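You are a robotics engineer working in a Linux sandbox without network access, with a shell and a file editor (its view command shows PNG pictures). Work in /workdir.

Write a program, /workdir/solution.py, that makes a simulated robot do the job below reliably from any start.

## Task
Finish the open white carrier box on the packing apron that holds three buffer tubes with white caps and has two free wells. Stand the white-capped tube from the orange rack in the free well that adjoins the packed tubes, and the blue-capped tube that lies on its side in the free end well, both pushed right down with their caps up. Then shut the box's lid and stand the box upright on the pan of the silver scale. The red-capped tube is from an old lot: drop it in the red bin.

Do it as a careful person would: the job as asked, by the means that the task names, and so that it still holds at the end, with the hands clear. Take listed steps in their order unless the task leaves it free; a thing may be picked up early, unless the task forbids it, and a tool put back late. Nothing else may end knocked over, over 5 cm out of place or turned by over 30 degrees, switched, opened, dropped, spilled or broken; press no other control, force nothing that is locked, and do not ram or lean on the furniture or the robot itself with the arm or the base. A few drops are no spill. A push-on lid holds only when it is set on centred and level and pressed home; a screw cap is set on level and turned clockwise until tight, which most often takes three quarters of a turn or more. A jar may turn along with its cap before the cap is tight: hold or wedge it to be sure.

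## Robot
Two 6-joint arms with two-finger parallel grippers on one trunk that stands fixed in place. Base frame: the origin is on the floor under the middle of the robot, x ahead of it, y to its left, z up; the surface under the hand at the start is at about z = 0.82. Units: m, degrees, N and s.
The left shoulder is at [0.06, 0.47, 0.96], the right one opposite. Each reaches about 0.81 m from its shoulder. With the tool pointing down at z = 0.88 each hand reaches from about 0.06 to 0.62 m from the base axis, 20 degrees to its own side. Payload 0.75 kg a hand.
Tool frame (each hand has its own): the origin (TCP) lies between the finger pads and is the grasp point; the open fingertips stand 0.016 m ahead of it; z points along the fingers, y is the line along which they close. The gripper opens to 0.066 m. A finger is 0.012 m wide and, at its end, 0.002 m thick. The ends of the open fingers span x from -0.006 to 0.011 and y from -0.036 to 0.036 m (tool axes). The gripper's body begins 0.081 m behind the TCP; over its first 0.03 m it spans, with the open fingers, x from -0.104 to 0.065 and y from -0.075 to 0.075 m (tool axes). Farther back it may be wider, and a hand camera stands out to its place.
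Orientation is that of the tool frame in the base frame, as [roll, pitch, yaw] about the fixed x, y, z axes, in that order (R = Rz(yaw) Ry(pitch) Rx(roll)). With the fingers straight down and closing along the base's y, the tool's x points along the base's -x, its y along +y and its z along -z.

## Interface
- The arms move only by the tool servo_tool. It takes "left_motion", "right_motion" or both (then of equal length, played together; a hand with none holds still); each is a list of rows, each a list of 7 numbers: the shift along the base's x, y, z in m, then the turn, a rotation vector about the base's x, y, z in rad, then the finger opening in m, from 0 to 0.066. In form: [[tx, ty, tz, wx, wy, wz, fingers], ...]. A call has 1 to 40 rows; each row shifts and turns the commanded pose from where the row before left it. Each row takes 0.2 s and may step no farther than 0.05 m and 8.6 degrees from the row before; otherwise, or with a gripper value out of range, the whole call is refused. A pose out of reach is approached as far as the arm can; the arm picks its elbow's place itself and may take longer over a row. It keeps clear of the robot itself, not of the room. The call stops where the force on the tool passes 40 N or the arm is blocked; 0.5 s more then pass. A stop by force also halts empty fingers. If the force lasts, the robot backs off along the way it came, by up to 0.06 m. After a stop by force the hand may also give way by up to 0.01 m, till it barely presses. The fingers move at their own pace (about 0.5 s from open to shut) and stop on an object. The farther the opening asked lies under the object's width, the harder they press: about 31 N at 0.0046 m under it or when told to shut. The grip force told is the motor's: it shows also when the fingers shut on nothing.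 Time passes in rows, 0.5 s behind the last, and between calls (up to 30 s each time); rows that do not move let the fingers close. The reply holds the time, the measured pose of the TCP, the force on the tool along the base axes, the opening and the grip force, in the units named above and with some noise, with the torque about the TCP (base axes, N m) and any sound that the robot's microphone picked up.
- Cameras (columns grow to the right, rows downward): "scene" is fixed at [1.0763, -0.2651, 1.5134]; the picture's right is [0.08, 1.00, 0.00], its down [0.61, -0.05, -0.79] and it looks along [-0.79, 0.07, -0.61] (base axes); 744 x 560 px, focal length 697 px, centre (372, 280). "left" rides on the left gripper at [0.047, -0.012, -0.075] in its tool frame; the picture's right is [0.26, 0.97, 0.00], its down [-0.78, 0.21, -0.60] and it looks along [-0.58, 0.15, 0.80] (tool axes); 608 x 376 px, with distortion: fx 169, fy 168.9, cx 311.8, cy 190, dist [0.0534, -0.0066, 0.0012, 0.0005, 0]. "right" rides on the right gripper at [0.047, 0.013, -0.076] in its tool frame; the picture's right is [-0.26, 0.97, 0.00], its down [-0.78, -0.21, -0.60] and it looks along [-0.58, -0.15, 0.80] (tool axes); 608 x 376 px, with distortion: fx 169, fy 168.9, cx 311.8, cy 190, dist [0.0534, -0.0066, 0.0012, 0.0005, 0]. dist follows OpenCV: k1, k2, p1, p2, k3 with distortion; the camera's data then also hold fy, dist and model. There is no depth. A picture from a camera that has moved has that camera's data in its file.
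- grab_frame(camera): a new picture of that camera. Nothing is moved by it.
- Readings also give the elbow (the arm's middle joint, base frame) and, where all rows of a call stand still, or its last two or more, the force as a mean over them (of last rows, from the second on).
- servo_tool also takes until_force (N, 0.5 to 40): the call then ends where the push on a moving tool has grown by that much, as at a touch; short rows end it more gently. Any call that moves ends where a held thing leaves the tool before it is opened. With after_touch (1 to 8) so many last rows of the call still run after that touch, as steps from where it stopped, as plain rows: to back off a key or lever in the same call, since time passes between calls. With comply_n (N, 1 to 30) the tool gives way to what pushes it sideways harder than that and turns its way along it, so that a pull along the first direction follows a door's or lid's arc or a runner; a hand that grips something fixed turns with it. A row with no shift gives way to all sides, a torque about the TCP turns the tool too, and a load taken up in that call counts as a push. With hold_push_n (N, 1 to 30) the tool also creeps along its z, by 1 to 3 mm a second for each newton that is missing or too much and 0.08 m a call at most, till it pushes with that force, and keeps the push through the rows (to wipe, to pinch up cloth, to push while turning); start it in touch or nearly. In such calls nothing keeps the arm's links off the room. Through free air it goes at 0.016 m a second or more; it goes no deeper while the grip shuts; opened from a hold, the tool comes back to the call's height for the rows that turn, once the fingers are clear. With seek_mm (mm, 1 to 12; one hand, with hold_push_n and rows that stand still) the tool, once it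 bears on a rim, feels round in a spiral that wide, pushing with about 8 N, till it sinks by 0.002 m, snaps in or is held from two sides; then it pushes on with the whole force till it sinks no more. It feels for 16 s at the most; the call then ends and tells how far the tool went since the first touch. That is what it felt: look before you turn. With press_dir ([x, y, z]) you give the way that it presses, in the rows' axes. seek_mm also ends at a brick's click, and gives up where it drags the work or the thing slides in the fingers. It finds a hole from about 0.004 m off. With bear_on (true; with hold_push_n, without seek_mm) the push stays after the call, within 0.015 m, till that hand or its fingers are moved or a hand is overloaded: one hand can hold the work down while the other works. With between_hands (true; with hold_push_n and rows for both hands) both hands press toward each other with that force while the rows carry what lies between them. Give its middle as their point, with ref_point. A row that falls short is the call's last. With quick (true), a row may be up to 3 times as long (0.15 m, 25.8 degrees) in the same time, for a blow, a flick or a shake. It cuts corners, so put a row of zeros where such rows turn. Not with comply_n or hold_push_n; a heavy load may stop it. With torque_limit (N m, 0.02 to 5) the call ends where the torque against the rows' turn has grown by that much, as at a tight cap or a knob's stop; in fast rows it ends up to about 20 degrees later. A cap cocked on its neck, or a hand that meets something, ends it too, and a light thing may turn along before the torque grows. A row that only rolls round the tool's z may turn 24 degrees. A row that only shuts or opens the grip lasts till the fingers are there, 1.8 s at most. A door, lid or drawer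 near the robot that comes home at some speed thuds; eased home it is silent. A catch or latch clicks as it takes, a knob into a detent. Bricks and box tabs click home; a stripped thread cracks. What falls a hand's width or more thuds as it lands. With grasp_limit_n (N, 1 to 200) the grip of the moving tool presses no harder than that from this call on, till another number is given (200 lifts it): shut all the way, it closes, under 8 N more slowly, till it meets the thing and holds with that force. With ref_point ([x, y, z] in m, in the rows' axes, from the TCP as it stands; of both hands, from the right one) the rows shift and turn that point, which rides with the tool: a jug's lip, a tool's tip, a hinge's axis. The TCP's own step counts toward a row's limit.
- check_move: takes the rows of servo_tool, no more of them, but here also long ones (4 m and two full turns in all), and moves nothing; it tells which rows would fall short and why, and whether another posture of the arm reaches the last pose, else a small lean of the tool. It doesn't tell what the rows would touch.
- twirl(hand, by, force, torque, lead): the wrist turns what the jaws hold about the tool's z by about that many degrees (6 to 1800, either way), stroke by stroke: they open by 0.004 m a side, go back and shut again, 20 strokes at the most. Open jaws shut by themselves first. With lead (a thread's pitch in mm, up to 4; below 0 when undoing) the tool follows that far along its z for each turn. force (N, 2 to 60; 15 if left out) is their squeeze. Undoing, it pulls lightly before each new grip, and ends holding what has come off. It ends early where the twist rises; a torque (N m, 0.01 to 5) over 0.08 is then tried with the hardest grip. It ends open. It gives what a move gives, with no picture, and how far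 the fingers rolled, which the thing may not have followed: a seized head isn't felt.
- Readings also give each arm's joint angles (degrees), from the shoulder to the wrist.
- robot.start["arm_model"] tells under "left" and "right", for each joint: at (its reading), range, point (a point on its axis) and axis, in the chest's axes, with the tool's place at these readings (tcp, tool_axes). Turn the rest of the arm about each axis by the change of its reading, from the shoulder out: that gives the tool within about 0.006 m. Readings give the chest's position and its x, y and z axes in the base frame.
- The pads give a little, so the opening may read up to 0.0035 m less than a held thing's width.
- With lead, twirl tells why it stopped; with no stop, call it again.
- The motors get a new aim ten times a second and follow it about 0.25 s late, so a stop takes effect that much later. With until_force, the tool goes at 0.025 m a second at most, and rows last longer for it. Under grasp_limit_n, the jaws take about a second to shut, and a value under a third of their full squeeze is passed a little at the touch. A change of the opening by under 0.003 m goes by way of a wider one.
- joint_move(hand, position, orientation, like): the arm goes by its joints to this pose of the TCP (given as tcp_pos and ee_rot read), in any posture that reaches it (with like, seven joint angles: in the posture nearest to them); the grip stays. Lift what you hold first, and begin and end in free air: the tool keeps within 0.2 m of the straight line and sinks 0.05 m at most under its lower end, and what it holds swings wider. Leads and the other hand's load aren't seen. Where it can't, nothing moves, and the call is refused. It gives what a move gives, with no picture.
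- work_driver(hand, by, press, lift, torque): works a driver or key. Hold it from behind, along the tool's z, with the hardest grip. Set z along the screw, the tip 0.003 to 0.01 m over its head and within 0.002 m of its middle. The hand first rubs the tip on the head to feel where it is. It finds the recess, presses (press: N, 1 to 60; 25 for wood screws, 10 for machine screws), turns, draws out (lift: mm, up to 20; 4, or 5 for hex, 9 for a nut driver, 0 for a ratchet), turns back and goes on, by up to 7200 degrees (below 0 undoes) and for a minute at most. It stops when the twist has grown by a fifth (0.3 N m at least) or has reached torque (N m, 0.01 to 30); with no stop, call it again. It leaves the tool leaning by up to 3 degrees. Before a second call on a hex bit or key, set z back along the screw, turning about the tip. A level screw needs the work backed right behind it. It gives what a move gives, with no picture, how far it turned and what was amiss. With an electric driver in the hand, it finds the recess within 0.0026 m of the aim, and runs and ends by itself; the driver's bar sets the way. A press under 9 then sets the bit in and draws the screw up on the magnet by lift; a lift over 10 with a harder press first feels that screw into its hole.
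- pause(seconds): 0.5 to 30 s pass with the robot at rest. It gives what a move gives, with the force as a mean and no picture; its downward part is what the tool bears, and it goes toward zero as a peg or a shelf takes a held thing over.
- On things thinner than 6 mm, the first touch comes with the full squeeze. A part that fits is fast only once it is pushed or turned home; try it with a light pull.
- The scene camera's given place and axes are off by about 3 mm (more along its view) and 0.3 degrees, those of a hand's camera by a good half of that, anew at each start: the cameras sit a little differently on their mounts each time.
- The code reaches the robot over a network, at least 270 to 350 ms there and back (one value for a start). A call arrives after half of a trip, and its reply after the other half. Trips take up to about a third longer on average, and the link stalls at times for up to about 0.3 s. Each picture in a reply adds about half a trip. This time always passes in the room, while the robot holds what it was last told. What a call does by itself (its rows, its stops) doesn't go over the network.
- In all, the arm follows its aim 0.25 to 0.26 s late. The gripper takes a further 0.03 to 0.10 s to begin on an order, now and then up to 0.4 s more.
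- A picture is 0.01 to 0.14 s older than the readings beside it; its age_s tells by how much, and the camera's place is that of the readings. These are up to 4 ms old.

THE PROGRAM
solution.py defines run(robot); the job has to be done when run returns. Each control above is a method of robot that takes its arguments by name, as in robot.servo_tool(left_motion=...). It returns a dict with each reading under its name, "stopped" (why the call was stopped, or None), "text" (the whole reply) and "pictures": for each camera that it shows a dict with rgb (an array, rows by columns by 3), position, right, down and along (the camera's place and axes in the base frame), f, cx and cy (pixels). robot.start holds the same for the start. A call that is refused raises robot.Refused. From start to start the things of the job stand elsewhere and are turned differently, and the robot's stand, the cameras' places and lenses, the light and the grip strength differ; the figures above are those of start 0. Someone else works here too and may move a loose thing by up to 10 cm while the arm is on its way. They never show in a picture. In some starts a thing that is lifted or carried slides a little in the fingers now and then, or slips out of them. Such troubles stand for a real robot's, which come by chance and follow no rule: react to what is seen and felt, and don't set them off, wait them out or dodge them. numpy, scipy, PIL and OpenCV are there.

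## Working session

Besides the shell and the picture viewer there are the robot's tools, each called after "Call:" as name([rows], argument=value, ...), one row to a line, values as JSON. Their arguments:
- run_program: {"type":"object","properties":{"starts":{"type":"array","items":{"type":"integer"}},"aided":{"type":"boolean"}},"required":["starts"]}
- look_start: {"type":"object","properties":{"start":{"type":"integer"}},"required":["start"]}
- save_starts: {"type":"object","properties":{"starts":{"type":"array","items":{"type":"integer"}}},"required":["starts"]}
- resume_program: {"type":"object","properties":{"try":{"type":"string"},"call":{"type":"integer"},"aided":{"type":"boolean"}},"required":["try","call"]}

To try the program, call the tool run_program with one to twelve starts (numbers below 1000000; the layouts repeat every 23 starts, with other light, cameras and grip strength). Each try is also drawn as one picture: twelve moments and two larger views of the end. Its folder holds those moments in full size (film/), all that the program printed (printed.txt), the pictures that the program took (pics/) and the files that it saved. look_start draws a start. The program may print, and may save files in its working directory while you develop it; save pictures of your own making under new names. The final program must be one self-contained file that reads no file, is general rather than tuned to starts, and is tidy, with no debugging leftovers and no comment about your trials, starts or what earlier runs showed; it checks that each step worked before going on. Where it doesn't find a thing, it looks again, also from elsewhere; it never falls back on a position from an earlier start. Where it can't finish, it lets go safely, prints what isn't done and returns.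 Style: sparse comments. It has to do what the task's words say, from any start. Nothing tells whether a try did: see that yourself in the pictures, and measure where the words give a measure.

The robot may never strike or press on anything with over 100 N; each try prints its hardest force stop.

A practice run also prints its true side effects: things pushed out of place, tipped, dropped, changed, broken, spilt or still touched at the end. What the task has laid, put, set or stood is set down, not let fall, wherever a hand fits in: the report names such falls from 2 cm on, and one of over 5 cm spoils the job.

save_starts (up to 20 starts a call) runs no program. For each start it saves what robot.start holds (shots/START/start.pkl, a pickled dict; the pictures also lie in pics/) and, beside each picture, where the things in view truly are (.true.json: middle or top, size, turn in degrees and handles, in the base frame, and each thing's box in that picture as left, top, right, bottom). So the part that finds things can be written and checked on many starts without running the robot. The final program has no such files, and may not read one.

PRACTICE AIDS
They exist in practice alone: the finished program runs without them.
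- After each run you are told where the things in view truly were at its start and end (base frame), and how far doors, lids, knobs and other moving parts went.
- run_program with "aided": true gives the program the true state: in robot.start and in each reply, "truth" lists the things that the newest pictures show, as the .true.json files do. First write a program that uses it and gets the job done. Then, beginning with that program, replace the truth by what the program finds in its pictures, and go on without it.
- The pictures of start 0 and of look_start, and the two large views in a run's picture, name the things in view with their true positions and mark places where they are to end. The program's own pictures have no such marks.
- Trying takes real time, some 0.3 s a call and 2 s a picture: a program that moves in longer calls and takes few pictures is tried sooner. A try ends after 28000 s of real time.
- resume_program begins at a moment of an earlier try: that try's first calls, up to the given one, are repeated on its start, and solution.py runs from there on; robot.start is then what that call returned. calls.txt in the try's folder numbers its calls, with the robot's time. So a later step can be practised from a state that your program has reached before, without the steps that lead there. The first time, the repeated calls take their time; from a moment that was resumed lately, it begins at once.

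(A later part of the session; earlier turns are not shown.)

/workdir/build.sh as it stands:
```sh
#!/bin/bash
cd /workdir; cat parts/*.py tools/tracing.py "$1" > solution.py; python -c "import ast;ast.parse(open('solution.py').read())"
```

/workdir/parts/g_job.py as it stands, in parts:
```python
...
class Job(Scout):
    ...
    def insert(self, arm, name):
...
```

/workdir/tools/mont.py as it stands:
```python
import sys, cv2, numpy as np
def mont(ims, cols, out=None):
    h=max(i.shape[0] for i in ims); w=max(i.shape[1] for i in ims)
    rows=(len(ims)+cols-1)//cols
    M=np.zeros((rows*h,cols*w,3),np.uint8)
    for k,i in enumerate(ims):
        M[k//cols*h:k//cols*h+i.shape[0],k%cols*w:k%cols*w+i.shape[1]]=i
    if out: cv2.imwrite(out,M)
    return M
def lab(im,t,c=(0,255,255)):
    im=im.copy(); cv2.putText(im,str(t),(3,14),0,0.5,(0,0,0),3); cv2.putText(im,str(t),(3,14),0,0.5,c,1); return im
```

Call:
run_program(starts=[110,111,112,113,114,115,116,117,118,119])

```text
start 110: the program ran to its end; ended at 524 s after 184 calls; force stops 0; side effects: none; picture: runs/033_start110/film.png
truly, at the start (base frame, m): packed small tube middle [0.636, -0.062, 0.846], turned -90.0 degrees; fourth well of the carrier box in dial pocket 3 top [0.4, 0.115, 0.822], turned -90.0 degrees; loose small tube middle [0.433, -0.023, 0.826], turned 0.0 degrees; last well of the carrier box in dial pocket 3 top [0.4, 0.1, 0.822], turned -90.0 degrees; box lid middle [0.417, 0.13, 0.883], turned to 120.0 degrees (shut 0.0, open 115.0); carrier box middle [0.4, 0.13, 0.845], turned -90.0 degrees; check scale pan top [0.368, -0.13, 0.838], turned -90.0 degrees; red-capped old-lot tube middle [0.53, -0.281, 0.83], turned -101.0 degrees; reject bin middle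 [0.366, -0.355, 0.855], turned 143.0 degrees; check scale tare button middle [0.292, -0.175, 0.839], slid to -0.0 (shut 0.0, open 0.002); check scale middle [0.35, -0.13, 0.829], turned -90.0 degrees; packed small tube middle [0.4, 0.13, 0.845], turned -16.0 degrees; packed small tube middle [0.4, 0.145, 0.845], turned -53.0 degrees; packed small tube middle [0.4, 0.16, 0.845], turned -90.0 degrees; box lid middle [0.567, 0.05, 0.889], turned to 120.0 degrees (shut 0.0, open 115.0); carrier box middle [0.55, 0.05, 0.851], turned -90.0 degrees
truly, at the end (base frame, m): fourth well of the carrier box in dial pocket 3 top [0.372, -0.146, 0.84], turned -80.0 degrees; last well of the carrier box in dial pocket 3 top [0.374, -0.16, 0.84], turned -80.0 degrees; box lid middle [0.367, -0.131, 0.889], turned to -0.0 degrees (shut 0.0, open 115.0); carrier box middle [0.369, -0.131, 0.863], turned -80.0 degrees; check scale pan top [0.368, -0.13, 0.838], turned -90.0 degrees; red-capped old-lot tube middle [0.358, -0.361, 0.83], turned -31.0 degrees; reject bin middle [0.366, -0.355, 0.855], turned 143.0 degrees; print button middle [0.513, -0.515, 0.9], slid to -0.0 (shut 0.0, open 0.004); check button middle [0.546, 0.448, 0.895], slid to -0.0 (shut 0.0, open 0.004); index button middle [0.546, 0.513, 0.895], slid to -0.0 (shut 0.0, open 0.004); reset button middle [0.546, 0.577, 0.895], slid to -0.0 (shut 0.0, open 0.004); check scale tare button middle [0.292, -0.175, 0.839], slid to -0.0 (shut 0.0, open 0.002); emergency stop button middle [0.55, 0.641, 0.916], slid to 0.0 (shut 0.0, open 0.007); label printer middle [0.551, -0.485, 0.857], turned -90.0 degrees; printer lid middle [0.591, -0.485, 0.902], turned to -0.0 degrees (shut 0.0, open 105.0)
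truly, parts that move: box lid turns from 0 (shut) to 115 (open) degrees: 120 at the start, 120 to 120 on the way, 120 at the end; check scale tare button slides from 0 (shut) to 2 (open) mm: -0 at the start, -0 to -0 on the way, -0 at the end; box lid turns from 0 (shut) to 115 (open) degrees: 120 at the start, 120 to 120 on the way, 120 at the end; check button slides from 0 (shut) to 4 (open) mm: -0 at the start, -0 to -0 on the way, -0 at the end; top drawer slides from 0 (shut) to 340 (open) mm: 0 at the start, 0 to 0 on the way, 0 at the end; box lid turns from 0 (shut) to 115 (open) degrees: 120 at the start, -0 to 120 on the way, -0 at the end; print button slides from 0 (shut) to 4 (open) mm: -0 at the start, -0 to -0 on the way, -0 at the end; index button slides from 0 (shut) to 4 (open) mm: -0 at the start, -0 to -0 on the way, -0 at the end

start 111: the program ran to its end; ended at 527 s after 175 calls; force stops 0; side effects: none; picture: runs/033_start111/film.png
truly, at the start (base frame, m): packed small tube middle [0.636, -0.112, 0.846], turned -90.0 degrees; fourth well of the carrier box in dial pocket 3 top [0.4, 0.065, 0.822], turned -90.0 degrees; loose small tube middle [0.433, -0.073, 0.826], turned 0.0 degrees; last well of the carrier box in dial pocket 3 top [0.4, 0.05, 0.822], turned -90.0 degrees; box lid middle [0.417, 0.08, 0.883], turned to 120.0 degrees (shut 0.0, open 115.0); carrier box middle [0.4, 0.08, 0.845], turned -90.0 degrees; check scale pan top [0.368, -0.18, 0.838], turned -90.0 degrees; red-capped old-lot tube middle [0.53, -0.331, 0.83], turned -101.0 degrees; reject bin middle [0.346, -0.411, 0.855], turned -79.0 degrees; check scale middle [0.35, -0.18, 0.829], turned -90.0 degrees; check scale tare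 button middle [0.292, -0.225, 0.839], slid to -0.0 (shut 0.0, open 0.002); packed small tube middle [0.4, 0.08, 0.845], turned -16.0 degrees; packed small tube middle [0.4, 0.095, 0.845], turned -53.0 degrees; packed small tube middle [0.4, 0.11, 0.845], turned -90.0 degrees; box lid middle [0.567, 0.0, 0.889], turned to 120.0 degrees (shut 0.0, open 115.0); carrier box middle [0.55, 0.0, 0.851], turned -90.0 degrees
truly, at the end (base frame, m): fourth well of the carrier box in dial pocket 3 top [0.369, -0.165, 0.84], turned 90.0 degrees; last well of the carrier box in dial pocket 3 top [0.369, -0.15, 0.84], turned 90.0 degrees; box lid middle [0.371, -0.18, 0.889], turned to -0.0 degrees (shut 0.0, open 115.0); carrier box middle [0.369, -0.18, 0.863], turned 90.0 degrees; check scale pan top [0.368, -0.18, 0.838], turned -90.0 degrees; red-capped old-lot tube middle [0.342, -0.411, 0.83], turned -75.0 degrees; reject bin middle [0.346, -0.411, 0.855], turned -79.0 degrees; print button middle [0.513, -0.565, 0.9], slid to -0.0 (shut 0.0, open 0.004); check scale tare button middle [0.292, -0.225, 0.839], slid to -0.0 (shut 0.0, open 0.002); reset button middle [0.546, 0.527, 0.895], slid to -0.0 (shut 0.0, open 0.004); emergency stop button middle [0.55, 0.591, 0.916], slid to 0.0 (shut 0.0, open 0.007); check button middle [0.546, 0.399, 0.895], slid to -0.0 (shut 0.0, open 0.004); printer lid middle [0.591, -0.535, 0.902], turned to -0.0 degrees (shut 0.0, open 105.0); label printer middle [0.551, -0.535, 0.857], turned -90.0 degrees; check scale middle [0.35, -0.18, 0.829], turned -90.0 degrees
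truly, parts that move: box lid turns from 0 (shut) to 115 (open) degrees: 120 at the start, 120 to 120 on the way, 120 at the end; check scale tare button slides from 0 (shut) to 2 (open) mm: -0 at the start, -0 to -0 on the way, -0 at the end; box lid turns from 0 (shut) to 115 (open) degrees: 120 at the start, 120 to 120 on the way, 120 at the end; box lid turns from 0 (shut) to 115 (open) degrees: 120 at the start, -0 to 120.1 on the way, -0 at the end; print button slides from 0 (shut) to 4 (open) mm: -0 at the start, -0 to -0 on the way, -0 at the end; printer lid turns from 0 (shut) to 105 (open) degrees: -0 at the start, -0 to -0 on the way, -0 at the end; index button slides from 0 (shut) to 4 (open) mm: -0 at the start, -0 to -0 on the way, -0 at the end; reset button slides from 0 (shut) to 4 (open) mm: -0 at the start, -0 to -0 on the way, -0 at the end

start 112: the program ran to its end; ended at 529 s after 153 calls; force stops 0; side effects: none; picture: runs/033_start112/film.png
truly, at the start (base frame, m): packed small tube middle [0.636, 0.138, 0.846], turned -90.0 degrees; fourth well of the carrier box in dial pocket 3 top [0.4, 0.315, 0.822], turned -90.0 degrees; loose small tube middle [0.433, 0.177, 0.826], turned 0.0 degrees; last well of the carrier box in dial pocket 3 top [0.4, 0.3, 0.822], turned -90.0 degrees; box lid middle [0.417, 0.33, 0.883], turned to 120.0 degrees (shut 0.0, open 115.0); carrier box middle [0.4, 0.33, 0.845], turned -90.0 degrees; check scale pan top [0.368, 0.07, 0.838], turned -90.0 degrees; red-capped old-lot tube middle [0.53, -0.081, 0.83], turned -101.0 degrees; reject bin middle [0.303, -0.179, 0.855], turned 35.0 degrees; print button middle [0.513, -0.315, 0.9], slid to -0.0 (shut 0.0, open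 0.004); label printer plug middle [0.602, -0.477, 0.872], turned -90.0 degrees; label printer cord middle [0.546, -0.422, 0.831]; shipping carton left flap middle [0.462, -0.719, 0.904], turned to 7.0 degrees (shut -90.0, open 60.0); printer lid middle [0.591, -0.285, 0.902], turned to -0.0 degrees (shut 0.0, open 105.0); label printer middle [0.551, -0.285, 0.857], turned -90.0 degrees; shipping carton front flap middle [0.415, -0.797, 0.909], turned to 6.0 degrees (shut -90.0, open 60.0)
truly, at the end (base frame, m): packed small tube middle [0.415, 0.324, 0.845], turned -60.0 degrees; fourth well of the carrier box in dial pocket 3 top [0.413, 0.324, 0.822], turned -75.0 degrees; loose small tube middle [0.347, -0.061, 0.826], turned 171.0 degrees; last well of the carrier box in dial pocket 3 top [0.417, 0.31, 0.822], turned -75.0 degrees; box lid middle [0.431, 0.345, 0.879], turned to 149.7 degrees (shut 0.0, open 115.0); carrier box middle [0.409, 0.339, 0.845], turned -75.0 degrees; check scale pan top [0.368, 0.07, 0.838], turned -90.0 degrees; reject bin middle [0.303, -0.179, 0.855], turned 35.0 degrees; packed small tube middle [0.402, 0.367, 0.845], turned -75.0 degrees; packed small tube middle [0.406, 0.353, 0.845], turned -37.0 degrees; packed small tube middle [0.41, 0.339, 0.845], turned -1.0 degrees; shipping carton left flap middle [0.462, -0.719, 0.904], turned to 7.0 degrees (shut -90.0, open 60.0); print button middle [0.513, -0.315, 0.9], slid to -0.0 (shut 0.0, open 0.004); shipping carton front flap middle [0.415, -0.797, 0.909], turned to 6.0 degrees (shut -90.0, open 60.0); check button middle [0.546, 0.649, 0.895], slid to -0.0 (shut 0.0, open 0.004); label printer cord middle [0.546, -0.422, 0.831]
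truly, parts that move: box lid turns from 0 (shut) to 115 (open) degrees: 120 at the start, 120 to 149.7 on the way, 149.7 at the end; print button slides from 0 (shut) to 4 (open) mm: -0 at the start, -0 to -0 on the way, -0 at the end; shipping carton left flap turns from -90 (shut) to 60 (open) degrees: 7 at the start, 7 to 7 on the way, 7 at the end; printer lid turns from 0 (shut) to 105 (open) degrees: -0 at the start, -0 to -0 on the way, -0 at the end; shipping carton front flap turns from -90 (shut) to 60 (open) degrees: 6 at the start, 6 to 6 on the way, 6 at the end; box lid turns from 0 (shut) to 115 (open) degrees: 120 at the start, 120 to 120 on the way, 120 at the end; check scale tare button slides from 0 (shut) to 2 (open) mm: -0 at the start, -0 to -0 on the way, -0 at the end; box lid turns from 0 (shut) to 115 (open) degrees: 120 at the start, 120 to 120 on the way, 120 at the end
Not done (the box is nowhere to be seen): stand the blue-capped tube in its well, shut the lid, stand the box on the scale.

start 113: the program ran to its end; ended at 517 s after 183 calls; force stops 0; side effects: none; picture: runs/033_start113/film.png
truly, at the start (base frame, m): packed small tube middle [0.636, -0.062, 0.846], turned -90.0 degrees; fourth well of the carrier box in dial pocket 3 top [0.4, 0.115, 0.822], turned -90.0 degrees; loose small tube middle [0.433, -0.023, 0.826], turned 0.0 degrees; last well of the carrier box in dial pocket 3 top [0.4, 0.1, 0.822], turned -90.0 degrees; box lid middle [0.417, 0.13, 0.883], turned to 120.0 degrees (shut 0.0, open 115.0); carrier box middle [0.4, 0.13, 0.845], turned -90.0 degrees; check scale pan top [0.368, -0.13, 0.838], turned -90.0 degrees; red-capped old-lot tube middle [0.53, -0.281,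 0.83], turned -101.0 degrees; reject bin middle [0.325, -0.33, 0.855], turned 140.0 degrees; check scale tare button middle [0.292, -0.175, 0.839], slid to -0.0 (shut 0.0, open 0.002); check scale middle [0.35, -0.13, 0.829], turned -90.0 degrees; packed small tube middle [0.4, 0.13, 0.845], turned -16.0 degrees; packed small tube middle [0.4, 0.145, 0.845], turned -53.0 degrees; packed small tube middle [0.4, 0.16, 0.845], turned -90.0 degrees; box lid middle [0.567, 0.05, 0.889], turned to 120.0 degrees (shut 0.0, open 115.0); carrier box middle [0.55, 0.05, 0.851], turned -90.0 degrees
truly, at the end (base frame, m): fourth well of the carrier box in dial pocket 3 top [0.37, -0.146, 0.84], turned -80.0 degrees; last well of the carrier box in dial pocket 3 top [0.373, -0.161, 0.84], turned -80.0 degrees; box lid middle [0.366, -0.132, 0.889], turned to -0.0 degrees (shut 0.0, open 115.0); carrier box middle [0.368, -0.132, 0.863], turned -80.0 degrees; check scale pan top [0.368, -0.13, 0.838], turned -90.0 degrees; red-capped old-lot tube middle [0.31, -0.347, 0.83], turned -23.0 degrees; reject bin middle [0.325, -0.33, 0.855], turned 140.0 degrees; print button middle [0.513, -0.515, 0.9], slid to -0.0 (shut 0.0, open 0.004); check scale tare button middle [0.292, -0.175, 0.839], slid to -0.0 (shut 0.0, open 0.002); printer lid middle [0.591, -0.485, 0.902], turned to -0.0 degrees (shut 0.0, open 105.0); label printer middle [0.551, -0.485, 0.857], turned -90.0 degrees
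truly, parts that move: box lid turns from 0 (shut) to 115 (open) degrees: 120 at the start, 120 to 120 on the way, 120 at the end; check scale tare button slides from 0 (shut) to 2 (open) mm: -0 at the start, -0 to -0 on the way, -0 at the end; box lid turns from 0 (shut) to 115 (open) degrees: 120 at the start, 120 to 120 on the way, 120 at the end; print button slides from 0 (shut) to 4 (open) mm: -0 at the start, -0 to -0 on the way, -0 at the end; top drawer slides from 0 (shut) to 340 (open) mm: 0 at the start, 0 to 0 on the way, 0 at the end; box lid turns from 0 (shut) to 115 (open) degrees: 120 at the start, -0 to 120 on the way, -0 at the end; check button slides from 0 (shut) to 4 (open) mm: -0 at the start, -0 to -0 on the way, -0 at the end; emergency stop button slides from 0 (shut) to 7 (open) mm: 0 at the start, 0 to 0 on the way, 0 at the end

start 114: the program ran to its end; ended at 500 s after 174 calls; force stops 0; side effects: none; picture: runs/033_start114/film.png
truly, at the start (base frame, m): packed small tube middle [0.636, -0.112, 0.846], turned -90.0 degrees; fourth well of the carrier box in dial pocket 3 top [0.4, 0.065, 0.822], turned -90.0 degrees; loose small tube middle [0.433, -0.073, 0.826], turned 0.0 degrees; last well of the carrier box in dial pocket 3 top [0.4, 0.05, 0.822], turned -90.0 degrees; box lid middle [0.417, 0.08, 0.883], turned to 120.0 degrees (shut 0.0, open 115.0); carrier box middle [0.4, 0.08, 0.845], turned -90.0 degrees; check scale pan top [0.368, -0.18, 0.838], turned -90.0 degrees; red-capped old-lot tube middle [0.53, -0.331, 0.83], turned -101.0 degrees; reject bin middle [0.275, -0.407, 0.855], turned -114.0 degrees; check scale tare button middle [0.292, -0.225, 0.839], slid to -0.0 (shut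 0.0, open 0.002); check scale middle [0.35, -0.18, 0.829], turned -90.0 degrees; packed small tube middle [0.4, 0.08, 0.845], turned -16.0 degrees; packed small tube middle [0.4, 0.095, 0.845], turned -53.0 degrees; packed small tube middle [0.4, 0.11, 0.845], turned -90.0 degrees; box lid middle [0.567, 0.0, 0.889], turned to 120.0 degrees (shut 0.0, open 115.0); carrier box middle [0.55, 0.0, 0.851], turned -90.0 degrees
truly, at the end (base frame, m): fourth well of the carrier box in dial pocket 3 top [0.369, -0.166, 0.84], turned 90.0 degrees; last well of the carrier box in dial pocket 3 top [0.369, -0.151, 0.84], turned 90.0 degrees; box lid middle [0.371, -0.181, 0.889], turned to -0.0 degrees (shut 0.0, open 115.0); carrier box middle [0.369, -0.181, 0.863], turned 90.0 degrees; check scale pan top [0.368, -0.18, 0.838], turned -90.0 degrees; red-capped old-lot tube middle [0.257, -0.4, 0.83], turned -105.0 degrees; reject bin middle [0.275, -0.407, 0.855], turned -114.0 degrees; print button middle [0.513, -0.565, 0.9], slid to -0.0 (shut 0.0, open 0.004); check scale tare button middle [0.292, -0.225, 0.839], slid to -0.0 (shut 0.0, open 0.002); index button middle [0.546, 0.463, 0.895], slid to -0.0 (shut 0.0, open 0.004); reset button middle [0.546, 0.527, 0.895], slid to -0.0 (shut 0.0, open 0.004); check button middle [0.546, 0.399, 0.895], slid to -0.0 (shut 0.0, open 0.004); emergency stop button middle [0.55, 0.591, 0.916], slid to 0.0 (shut 0.0, open 0.007); printer lid middle [0.591, -0.535, 0.902], turned to -0.0 degrees (shut 0.0, open 105.0); label printer middle [0.551, -0.535, 0.857], turned -90.0 degrees; check scale middle [0.35, -0.18, 0.829], turned -90.0 degrees
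truly, parts that move: box lid turns from 0 (shut) to 115 (open) degrees: 120 at the start, 120 to 120 on the way, 120 at the end; check scale tare button slides from 0 (shut) to 2 (open) mm: -0 at the start, -0 to -0 on the way, -0 at the end; box lid turns from 0 (shut) to 115 (open) degrees: 120 at the start, 120 to 120 on the way, 120 at the end; check button slides from 0 (shut) to 4 (open) mm: -0 at the start, -0 to -0 on the way, -0 at the end; index button slides from 0 (shut) to 4 (open) mm: -0 at the start, -0 to -0 on the way, -0 at the end; box lid turns from 0 (shut) to 115 (open) degrees: 120 at the start, -0 to 120.1 on the way, -0 at the end; print button slides from 0 (shut) to 4 (open) mm: -0 at the start, -0 to -0 on the way, -0 at the end; reset button slides from 0 (shut) to 4 (open) mm: -0 at the start, -0 to -0 on the way, -0 at the end

start 115: the program ran to its end; ended at 486 s after 168 calls; force stops 0; side effects: none; picture: runs/033_start115/film.png
truly, at the start (base frame, m): packed small tube middle [0.636, -0.112, 0.846], turned -90.0 degrees; fourth well of the carrier box in dial pocket 3 top [0.4, 0.065, 0.822], turned -90.0 degrees; loose small tube middle [0.433, -0.073, 0.826], turned 0.0 degrees; last well of the carrier box in dial pocket 3 top [0.4, 0.05, 0.822], turned -90.0 degrees; box lid middle [0.417, 0.08, 0.883], turned to 120.0 degrees (shut 0.0, open 115.0); carrier box middle [0.4, 0.08, 0.845], turned -90.0 degrees; check scale pan top [0.368, -0.18, 0.838], turned -90.0 degrees; red-capped old-lot tube middle [0.53, -0.331, 0.83], turned -101.0 degrees; reject bin middle [0.351, -0.458, 0.855], turned 18.0 degrees; packed small tube middle [0.4, 0.08, 0.845], turned -16.0 degrees; packed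 small tube middle [0.4, 0.095, 0.845], turned -53.0 degrees; packed small tube middle [0.4, 0.11, 0.845], turned -90.0 degrees; check scale tare button middle [0.292, -0.225, 0.839], slid to -0.0 (shut 0.0, open 0.002); check scale middle [0.35, -0.18, 0.829], turned -90.0 degrees; box lid middle [0.567, 0.0, 0.889], turned to 120.0 degrees (shut 0.0, open 115.0); carrier box middle [0.55, 0.0, 0.851], turned -90.0 degrees
truly, at the end (base frame, m): fourth well of the carrier box in dial pocket 3 top [0.37, -0.164, 0.84], turned 90.0 degrees; last well of the carrier box in dial pocket 3 top [0.37, -0.149, 0.84], turned 90.0 degrees; box lid middle [0.372, -0.179, 0.889], turned to -0.0 degrees (shut 0.0, open 115.0); carrier box middle [0.37, -0.179, 0.863], turned 90.0 degrees; check scale pan top [0.368, -0.18, 0.838], turned -90.0 degrees; red-capped old-lot tube middle [0.346, -0.434, 0.83], turned 7.0 degrees; reject bin middle [0.351, -0.458, 0.855], turned 18.0 degrees; print button middle [0.513, -0.565, 0.9], slid to -0.0 (shut 0.0, open 0.004); check scale tare button middle [0.292, -0.225, 0.839], slid to -0.0 (shut 0.0, open 0.002); emergency stop button middle [0.55, 0.591, 0.916], slid to 0.0 (shut 0.0, open 0.007); check button middle [0.546, 0.399, 0.895], slid to -0.0 (shut 0.0, open 0.004); printer lid middle [0.591, -0.535, 0.902], turned to -0.0 degrees (shut 0.0, open 105.0); label printer middle [0.551, -0.535, 0.857], turned -90.0 degrees; check scale middle [0.35, -0.18, 0.829], turned -90.0 degrees
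truly, parts that move: box lid turns from 0 (shut) to 115 (open) degrees: 120 at the start, 120 to 120 on the way, 120 at the end; check scale tare button slides from 0 (shut) to 2 (open) mm: -0 at the start, -0 to -0 on the way, -0 at the end; box lid turns from 0 (shut) to 115 (open) degrees: 120 at the start, 120 to 120 on the way, 120 at the end; print button slides from 0 (shut) to 4 (open) mm: -0 at the start, -0 to -0 on the way, -0 at the end; top drawer slides from 0 (shut) to 340 (open) mm: 0 at the start, 0 to 0 on the way, 0 at the end; box lid turns from 0 (shut) to 115 (open) degrees: 120 at the start, -0 to 120.1 on the way, -0 at the end; emergency stop button slides from 0 (shut) to 7 (open) mm: 0 at the start, 0 to 0 on the way, 0 at the end; check button slides from 0 (shut) to 4 (open) mm: -0 at the start, -0 to -0 on the way, -0 at the end

start 116: the program ran to its end; ended at 533 s after 181 calls; force stops 0; side effects: none; picture: runs/033_start116/film.png
truly, at the start (base frame, m): packed small tube middle [0.636, -0.112, 0.846], turned -90.0 degrees; fourth well of the carrier box in dial pocket 3 top [0.4, 0.065, 0.822], turned -90.0 degrees; loose small tube middle [0.433, -0.073, 0.826], turned 0.0 degrees; last well of the carrier box in dial pocket 3 top [0.4, 0.05, 0.822], turned -90.0 degrees; box lid middle [0.417, 0.08, 0.883], turned to 120.0 degrees (shut 0.0, open 115.0); carrier box middle [0.4, 0.08, 0.845], turned -90.0 degrees; check scale pan top [0.368, -0.18, 0.838], turned -90.0 degrees; red-capped old-lot tube middle [0.53, -0.331, 0.83], turned -101.0 degrees; reject bin middle [0.326, -0.339, 0.855], turned 113.0 degrees; check scale tare button middle [0.292, -0.225, 0.839], slid to -0.0 (shut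 0.0, open 0.002); packed small tube middle [0.4, 0.08, 0.845], turned -16.0 degrees; check scale middle [0.35, -0.18, 0.829], turned -90.0 degrees; packed small tube middle [0.4, 0.095, 0.845], turned -53.0 degrees; packed small tube middle [0.4, 0.11, 0.845], turned -90.0 degrees; box lid middle [0.567, 0.0, 0.889], turned to 120.0 degrees (shut 0.0, open 115.0); carrier box middle [0.55, 0.0, 0.851], turned -90.0 degrees
truly, at the end (base frame, m): fourth well of the carrier box in dial pocket 3 top [0.368, -0.166, 0.84], turned 90.0 degrees; last well of the carrier box in dial pocket 3 top [0.368, -0.151, 0.84], turned 90.0 degrees; box lid middle [0.37, -0.181, 0.889], turned to -0.0 degrees (shut 0.0, open 115.0); carrier box middle [0.368, -0.181, 0.863], turned 90.0 degrees; check scale pan top [0.368, -0.18, 0.838], turned -90.0 degrees; red-capped old-lot tube middle [0.307, -0.378, 0.83], turned -74.0 degrees; reject bin middle [0.326, -0.339, 0.855], turned 113.0 degrees; print button middle [0.513, -0.565, 0.9], slid to -0.0 (shut 0.0, open 0.004); check scale tare button middle [0.292, -0.225, 0.839], slid to -0.0 (shut 0.0, open 0.002); emergency stop button middle [0.55, 0.591, 0.916], slid to 0.0 (shut 0.0, open 0.007); printer lid middle [0.591, -0.535, 0.902], turned to -0.0 degrees (shut 0.0, open 105.0); label printer middle [0.551, -0.535, 0.857], turned -90.0 degrees; check scale middle [0.35, -0.18, 0.829], turned -90.0 degrees
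truly, parts that move: box lid turns from 0 (shut) to 115 (open) degrees: 120 at the start, 120 to 120 on the way, 120 at the end; check scale tare button slides from 0 (shut) to 2 (open) mm: -0 at the start, -0 to -0 on the way, -0 at the end; box lid turns from 0 (shut) to 115 (open) degrees: 120 at the start, 120 to 120 on the way, 120 at the end; print button slides from 0 (shut) to 4 (open) mm: -0 at the start, -0 to -0 on the way, -0 at the end; top drawer slides from 0 (shut) to 340 (open) mm: 0 at the start, 0 to 0 on the way, 0 at the end; check button slides from 0 (shut) to 4 (open) mm: -0 at the start, -0 to -0 on the way, -0 at the end; box lid turns from 0 (shut) to 115 (open) degrees: 120 at the start, -0 to 120.1 on the way, -0 at the end; reset button slides from 0 (shut) to 4 (open) mm: -0 at the start, -0 to -0 on the way, -0 at the end

start 117: the program ran to its end; ended at 487 s after 166 calls; force stops 0; side effects: none; picture: runs/033_start117/film.png
truly, at the start (base frame, m): packed small tube middle [0.636, -0.162, 0.846], turned -90.0 degrees; fourth well of the carrier box in dial pocket 3 top [0.4, 0.015, 0.822], turned -90.0 degrees; loose small tube middle [0.433, -0.123, 0.826], turned 0.0 degrees; last well of the carrier box in dial pocket 3 top [0.4, 0.0, 0.822], turned -90.0 degrees; box lid middle [0.417, 0.03, 0.883], turned to 120.0 degrees (shut 0.0, open 115.0); carrier box middle [0.4, 0.03, 0.845], turned -90.0 degrees; check scale pan top [0.368, -0.23, 0.838], turned -90.0 degrees; red-capped old-lot tube middle [0.53, -0.381, 0.83], turned -101.0 degrees; reject bin middle [0.293, -0.427, 0.855], turned 27.0 degrees; check scale middle [0.35, -0.23, 0.829], turned -90.0 degrees; check scale tare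 button middle [0.292, -0.275, 0.839], slid to -0.0 (shut 0.0, open 0.002); packed small tube middle [0.4, 0.03, 0.845], turned -16.0 degrees; packed small tube middle [0.4, 0.045, 0.845], turned -53.0 degrees; packed small tube middle [0.4, 0.06, 0.845], turned -90.0 degrees; box lid middle [0.567, -0.05, 0.889], turned to 120.0 degrees (shut 0.0, open 115.0); steel tray middle [0.535, -0.385, 0.828], turned -95.0 degrees
truly, at the end (base frame, m): fourth well of the carrier box in dial pocket 3 top [0.368, -0.215, 0.84], turned 90.0 degrees; last well of the carrier box in dial pocket 3 top [0.368, -0.2, 0.84], turned 90.0 degrees; box lid middle [0.37, -0.23, 0.889], turned to -0.0 degrees (shut 0.0, open 115.0); carrier box middle [0.367, -0.23, 0.863], turned 90.0 degrees; check scale pan top [0.368, -0.23, 0.838], turned -90.0 degrees; red-capped old-lot tube middle [0.288, -0.419, 0.83], turned -146.0 degrees; reject bin middle [0.293, -0.427, 0.855], turned 27.0 degrees; check scale tare button middle [0.292, -0.275, 0.839], slid to -0.0 (shut 0.0, open 0.002); print button middle [0.513, -0.615, 0.9], slid to -0.0 (shut 0.0, open 0.004); emergency stop button middle [0.55, 0.541, 0.916], slid to 0.0 (shut 0.0, open 0.007); check scale middle [0.35, -0.23, 0.829], turned -90.0 degrees; check button middle [0.546, 0.349, 0.895], slid to -0.0 (shut 0.0, open 0.004); steel tray middle [0.536, -0.384, 0.828], turned -95.0 degrees; label printer middle [0.551, -0.585, 0.857], turned -90.0 degrees; printer lid middle [0.591, -0.585, 0.902], turned to -0.0 degrees (shut 0.0, open 105.0)
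truly, parts that move: box lid turns from 0 (shut) to 115 (open) degrees: 120 at the start, 120 to 120.1 on the way, 120.1 at the end; check scale tare button slides from 0 (shut) to 2 (open) mm: -0 at the start, -0 to -0 on the way, -0 at the end; box lid turns from 0 (shut) to 115 (open) degrees: 120 at the start, 120 to 120 on the way, 120 at the end; check button slides from 0 (shut) to 4 (open) mm: -0 at the start, -0 to -0 on the way, -0 at the end; feeder switch turns from 0 (shut) to 90 (open) degrees: 0 at the start, 0 to 0 on the way, 0 at the end; box lid turns from 0 (shut) to 115 (open) degrees: 120 at the start, -0 to 120.1 on the way, -0 at the end; index button slides from 0 (shut) to 4 (open) mm: -0 at the start, -0 to -0 on the way, -0 at the end; emergency stop button slides from 0 (shut) to 7 (open) mm: 0 at the start, 0 to 0 on the way, 0 at the end

start 118: the program ran to its end; ended at 495 s after 170 calls; force stops 0; side effects: none; picture: runs/033_start118/film.png
truly, at the start (base frame, m): packed small tube middle [0.636, -0.062, 0.846], turned -90.0 degrees; fourth well of the carrier box in dial pocket 3 top [0.4, 0.115, 0.822], turned -90.0 degrees; loose small tube middle [0.433, -0.023, 0.826], turned 0.0 degrees; last well of the carrier box in dial pocket 3 top [0.4, 0.1, 0.822], turned -90.0 degrees; box lid middle [0.417, 0.13, 0.883], turned to 120.0 degrees (shut 0.0, open 115.0); carrier box middle [0.4, 0.13, 0.845], turned -90.0 degrees; check scale pan top [0.368, -0.13, 0.838], turned -90.0 degrees; red-capped old-lot tube middle [0.53, -0.281, 0.83], turned -101.0 degrees; reject bin middle [0.298, -0.388, 0.855], turned -175.0 degrees; check scale tare button middle [0.292, -0.175, 0.839], slid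 to -0.0 (shut 0.0, open 0.002); check scale middle [0.35, -0.13, 0.829], turned -90.0 degrees; packed small tube middle [0.4, 0.13, 0.845], turned -16.0 degrees; packed small tube middle [0.4, 0.145, 0.845], turned -53.0 degrees; packed small tube middle [0.4, 0.16, 0.845], turned -90.0 degrees; box lid middle [0.567, 0.05, 0.889], turned to 120.0 degrees (shut 0.0, open 115.0); carrier box middle [0.55, 0.05, 0.851], turned -90.0 degrees
truly, at the end (base frame, m): fourth well of the carrier box in dial pocket 3 top [0.37, -0.145, 0.84], turned -80.0 degrees; last well of the carrier box in dial pocket 3 top [0.373, -0.16, 0.84], turned -80.0 degrees; box lid middle [0.366, -0.131, 0.889], turned to -0.0 degrees (shut 0.0, open 115.0); carrier box middle [0.368, -0.13, 0.863], turned -80.0 degrees; check scale pan top [0.368, -0.13, 0.838], turned -90.0 degrees; red-capped old-lot tube middle [0.3, -0.381, 0.83], turned -169.0 degrees; reject bin middle [0.298, -0.388, 0.855], turned -175.0 degrees; print button middle [0.513, -0.515, 0.9], slid to -0.0 (shut 0.0, open 0.004); index button middle [0.546, 0.513, 0.895], slid to -0.0 (shut 0.0, open 0.004); check button middle [0.546, 0.448, 0.895], slid to -0.0 (shut 0.0, open 0.004); reset button middle [0.546, 0.577, 0.895], slid to -0.0 (shut 0.0, open 0.004); check scale tare button middle [0.292, -0.175, 0.839], slid to -0.0 (shut 0.0, open 0.002); emergency stop button middle [0.55, 0.641, 0.916], slid to 0.0 (shut 0.0, open 0.007); label printer middle [0.551, -0.485, 0.857], turned -90.0 degrees; printer lid middle [0.591, -0.485, 0.902], turned to -0.0 degrees (shut 0.0, open 105.0)
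truly, parts that move: box lid turns from 0 (shut) to 115 (open) degrees: 120 at the start, 120 to 120 on the way, 120 at the end; check scale tare button slides from 0 (shut) to 2 (open) mm: -0 at the start, -0 to -0 on the way, -0 at the end; box lid turns from 0 (shut) to 115 (open) degrees: 120 at the start, 120 to 120 on the way, 120 at the end; index button slides from 0 (shut) to 4 (open) mm: -0 at the start, -0 to -0 on the way, -0 at the end; box lid turns from 0 (shut) to 115 (open) degrees: 120 at the start, -0 to 120.1 on the way, -0 at the end; print button slides from 0 (shut) to 4 (open) mm: -0 at the start, -0 to -0 on the way, -0 at the end; check button slides from 0 (shut) to 4 (open) mm: -0 at the start, -0 to -0 on the way, -0 at the end; reset button slides from 0 (shut) to 4 (open) mm: -0 at the start, -0 to -0 on the way, -0 at the end

start 119: the program ran to its end; ended at 516 s after 176 calls; force stops 0; side effects: none; picture: runs/033_start119/film.png
truly, at the start (base frame, m): packed small tube middle [0.636, -0.062, 0.846], turned -90.0 degrees; fourth well of the carrier box in dial pocket 3 top [0.4, 0.115, 0.822], turned -90.0 degrees; loose small tube middle [0.433, -0.023, 0.826], turned 0.0 degrees; last well of the carrier box in dial pocket 3 top [0.4, 0.1, 0.822], turned -90.0 degrees; box lid middle [0.417, 0.13, 0.883], turned to 120.0 degrees (shut 0.0, open 115.0); carrier box middle [0.4, 0.13, 0.845], turned -90.0 degrees; check scale pan top [0.368, -0.13, 0.838], turned -90.0 degrees; red-capped old-lot tube middle [0.53, -0.281, 0.83], turned -101.0 degrees; reject bin middle [0.368, -0.348, 0.855], turned -4.0 degrees; shipping carton left flap middle [0.462, -0.919, 0.904], turned to 7.0 degrees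 (shut -90.0, open 60.0); packed small tube middle [0.4, 0.13, 0.845], turned -16.0 degrees; packed small tube middle [0.4, 0.145, 0.845], turned -53.0 degrees; packed small tube middle [0.4, 0.16, 0.845], turned -90.0 degrees; print button middle [0.513, -0.515, 0.9], slid to -0.0 (shut 0.0, open 0.004); shipping carton front flap middle [0.415, -0.997, 0.909], turned to 6.0 degrees (shut -90.0, open 60.0); label printer plug middle [0.602, -0.677, 0.872], turned -90.0 degrees
truly, at the end (base frame, m): fourth well of the carrier box in dial pocket 3 top [0.371, -0.147, 0.84], turned -80.0 degrees; last well of the carrier box in dial pocket 3 top [0.373, -0.162, 0.84], turned -80.0 degrees; box lid middle [0.366, -0.133, 0.889], turned to -0.0 degrees (shut 0.0, open 115.0); carrier box middle [0.368, -0.132, 0.863], turned -80.0 degrees; check scale pan top [0.368, -0.13, 0.838], turned -90.0 degrees; red-capped old-lot tube middle [0.362, -0.372, 0.83], turned 70.0 degrees; reject bin middle [0.368, -0.348, 0.855], turned -4.0 degrees; print button middle [0.513, -0.515, 0.9], slid to -0.0 (shut 0.0, open 0.004); check scale tare button middle [0.292, -0.175, 0.839], slid to -0.0 (shut 0.0, open 0.002); label printer middle [0.551, -0.485, 0.857], turned -90.0 degrees; printer lid middle [0.591, -0.485, 0.902], turned to -0.0 degrees (shut 0.0, open 105.0)
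truly, parts that move: box lid turns from 0 (shut) to 115 (open) degrees: 120 at the start, -0 to 120.1 on the way, -0 at the end; shipping carton left flap turns from -90 (shut) to 60 (open) degrees: 7 at the start, 7 to 7 on the way, 7 at the end; print button slides from 0 (shut) to 4 (open) mm: -0 at the start, -0 to -0 on the way, -0 at the end; shipping carton front flap turns from -90 (shut) to 60 (open) degrees: 6 at the start, 6 to 6 on the way, 6 at the end; box lid turns from 0 (shut) to 115 (open) degrees: 120 at the start, 120 to 120 on the way, 120 at the end; box lid turns from 0 (shut) to 115 (open) degrees: 120 at the start, 120 to 120 on the way, 120 at the end; check scale tare button slides from 0 (shut) to 2 (open) mm: -0 at the start, -0 to -0 on the way, -0 at the end; top drawer slides from 0 (shut) to 340 (open) mm: 0 at the start, 0 to 0 on the way, 0 at the end
```

View /workdir/runs/033_start112/film.png

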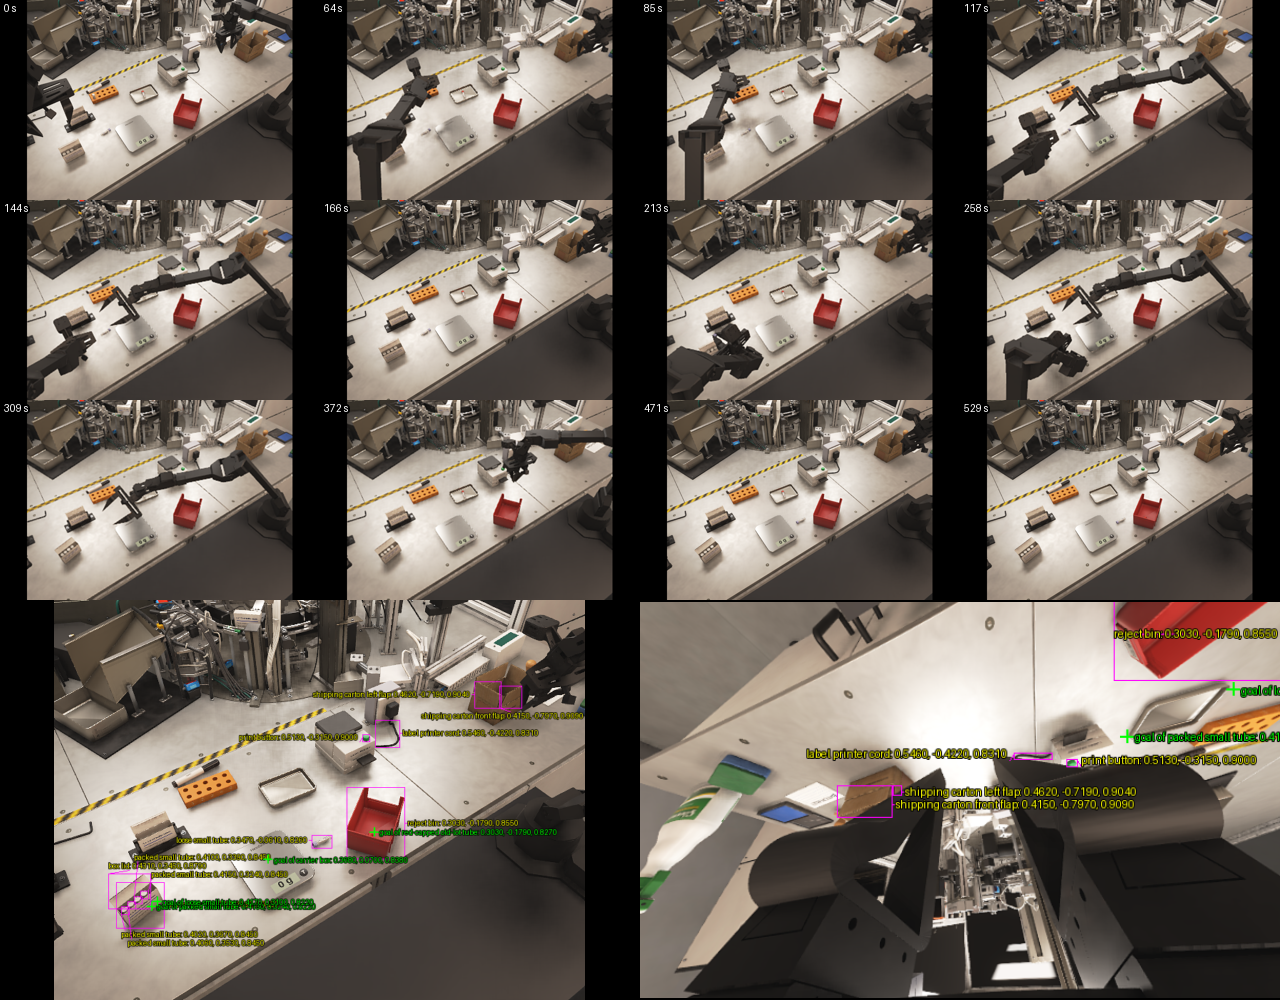

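```bash
cd /workdir; ls runs/033_start112 runs/033_start112/pics | grep -v json | paste -sd' '; sed -n '1,3p;60,110p' runs/033_start112/calls.txt | cut -c1-110
```

```text
runs/033_start112: calls.txt film film.png pics printed.txt solution.py  runs/033_start112/pics: 000_left.png 000_right.png 000_scene.png 004_left.png 007_left.png 010_left.png 013_left.png 015_left.png 018_left.png 023_left.png 026_left.png 028_left.png 031_right.png 033_right.png 034_left.png 037_right.png 038_left.png 045_right.png 046_left.png 051_right.png 052_left.png 060_left.png 063_scene.png 066_left.png 069_left.png 071_left.png 073_left.png 079_left.png 082_left.png 084_left.png 087_right.png 089_right.png 090_left.png 092_right.png 093_left.png 098_right.png 099_left.png 103_right.png 104_left.png 108_right.png 109_left.png 113_right.png 114_left.png 117_right.png 118_left.png 120_right.png 121_left.png 123_right.png 124_left.png 131_right.png 132_left.png 136_right.png 139_right.png 141_right.png 145_right.png 147_right.png 150_right.png 152_right.png 160_scene.png 162_right.png 164_right.png 166_right.png 169_right.png 175_right.png 177_right.png 178_scene.png 182_right.png
1 25.6 s servo_tool
2 30.3 s servo_tool
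3 30.6 s grab_frame
60 201.0 s servo_tool
61 203.4 s servo_tool
62 203.7 s grab_frame
63 212.4 s servo_tool
64 212.7 s grab_frame
65 217.0 s servo_tool
66 217.3 s grab_frame
67 227.5 s servo_tool
68 227.8 s grab_frame
69 230.4 s servo_tool
70 230.7 s grab_frame
71 231.3 s grab_frame
72 235.6 s servo_tool
73 235.9 s grab_frame
74 236.6 s grab_frame
75 240.8 s servo_tool
76 242.7 s servo_tool
77 244.5 s servo_tool
78 244.8 s grab_frame
79 245.4 s grab_frame
80 249.0 s servo_tool
81 250.9 s servo_tool
82 252.7 s servo_tool
83 253.0 s grab_frame
84 253.6 s grab_frame
85 257.6 s servo_tool
86 259.4 s servo_tool
87 259.7 s grab_frame
88 260.3 s grab_frame
89 264.9 s servo_tool
90 266.9 s servo_tool
91 269.5 s servo_tool
92 269.8 s grab_frame
93 270.4 s grab_frame
94 274.7 s servo_tool
95 275.0 s grab_frame
96 275.7 s grab_frame
97 280.0 s servo_tool
98 280.3 s grab_frame
99 281.0 s grab_frame
100 286.6 s servo_tool
101 286.9 s grab_frame
102 287.5 s grab_frame
103 292.2 s servo_tool
104 294.1 s servo_tool
105 295.9 s servo_tool
106 297.7 s servo_tool
107 299.5 s servo_tool
108 299.8 s grab_frame
109 300.4 s grab_frame
110 308.9 s servo_tool
```

```bash
cd /workdir && python - <<'E'
import cv2,sys,numpy as np
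sys.path.insert(0,'tools')
from mont import mont,lab
d='runs/033_start112/pics/'
ims=[]
for n in ['084_left','090_left','093_left','099_left','104_left','109_left','114_left','118_left','121_left','124_left','132_left','046_left']:
    im=cv2.imread(d+n+'.png')[40:250,190:400]; ims.append(lab(cv2.resize(im,(330,330),interpolation=cv2.INTER_CUBIC),n))
mont(ims,4,'v/a.png')
ims=[]
for n in ['089_right','092_right','098_right','103_right','108_right','113_right','117_right','120_right','123_right','131_right','136_right','045_right']:
    im=cv2.imread(d+n+'.png')[70:210,220:360]; ims.append(lab(cv2.resize(im,(330,330),interpolation=cv2.INTER_CUBIC),n))
mont(ims,4,'v/b.png')
E
```

```text
(no output)
```

View /workdir/v/a.png

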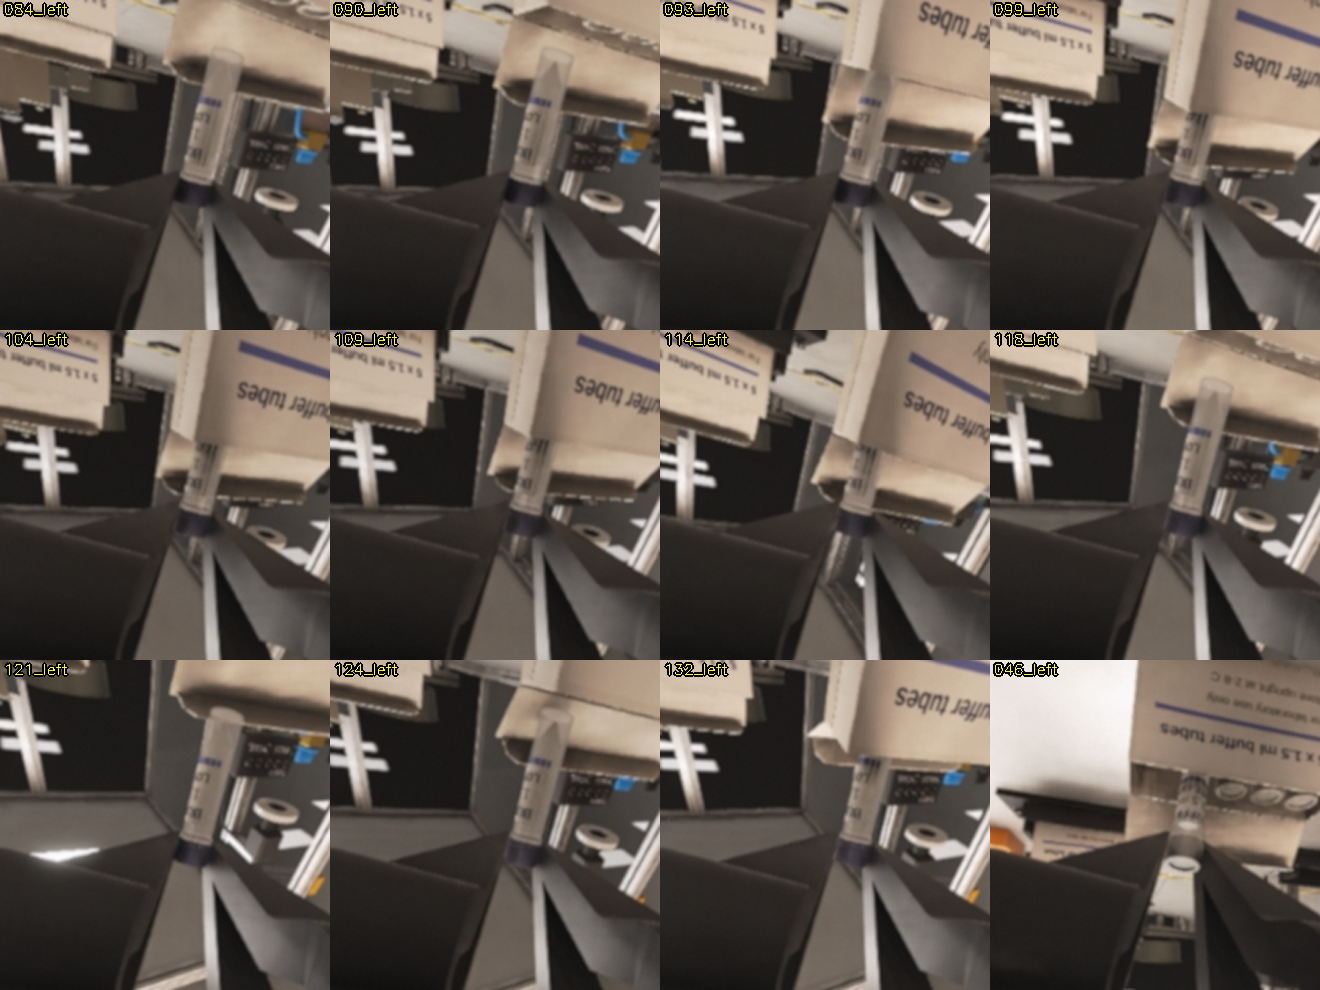

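View /workdir/v/b.png

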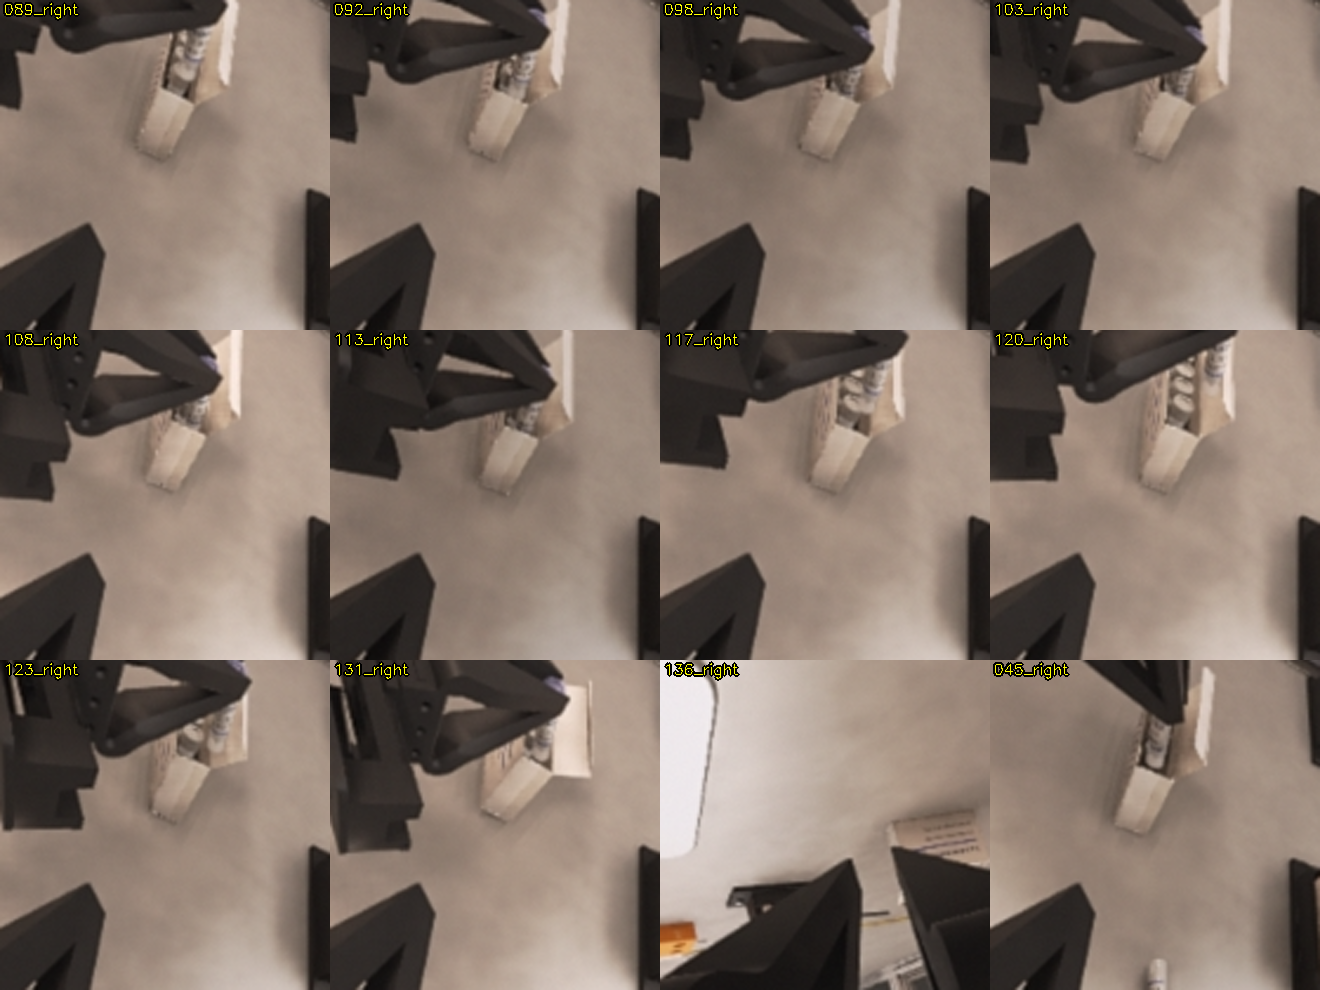

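```bash
cd /workdir && cp -r parts v/parts_033 && ./build.sh exp0.py
```

```text
(no output)
```

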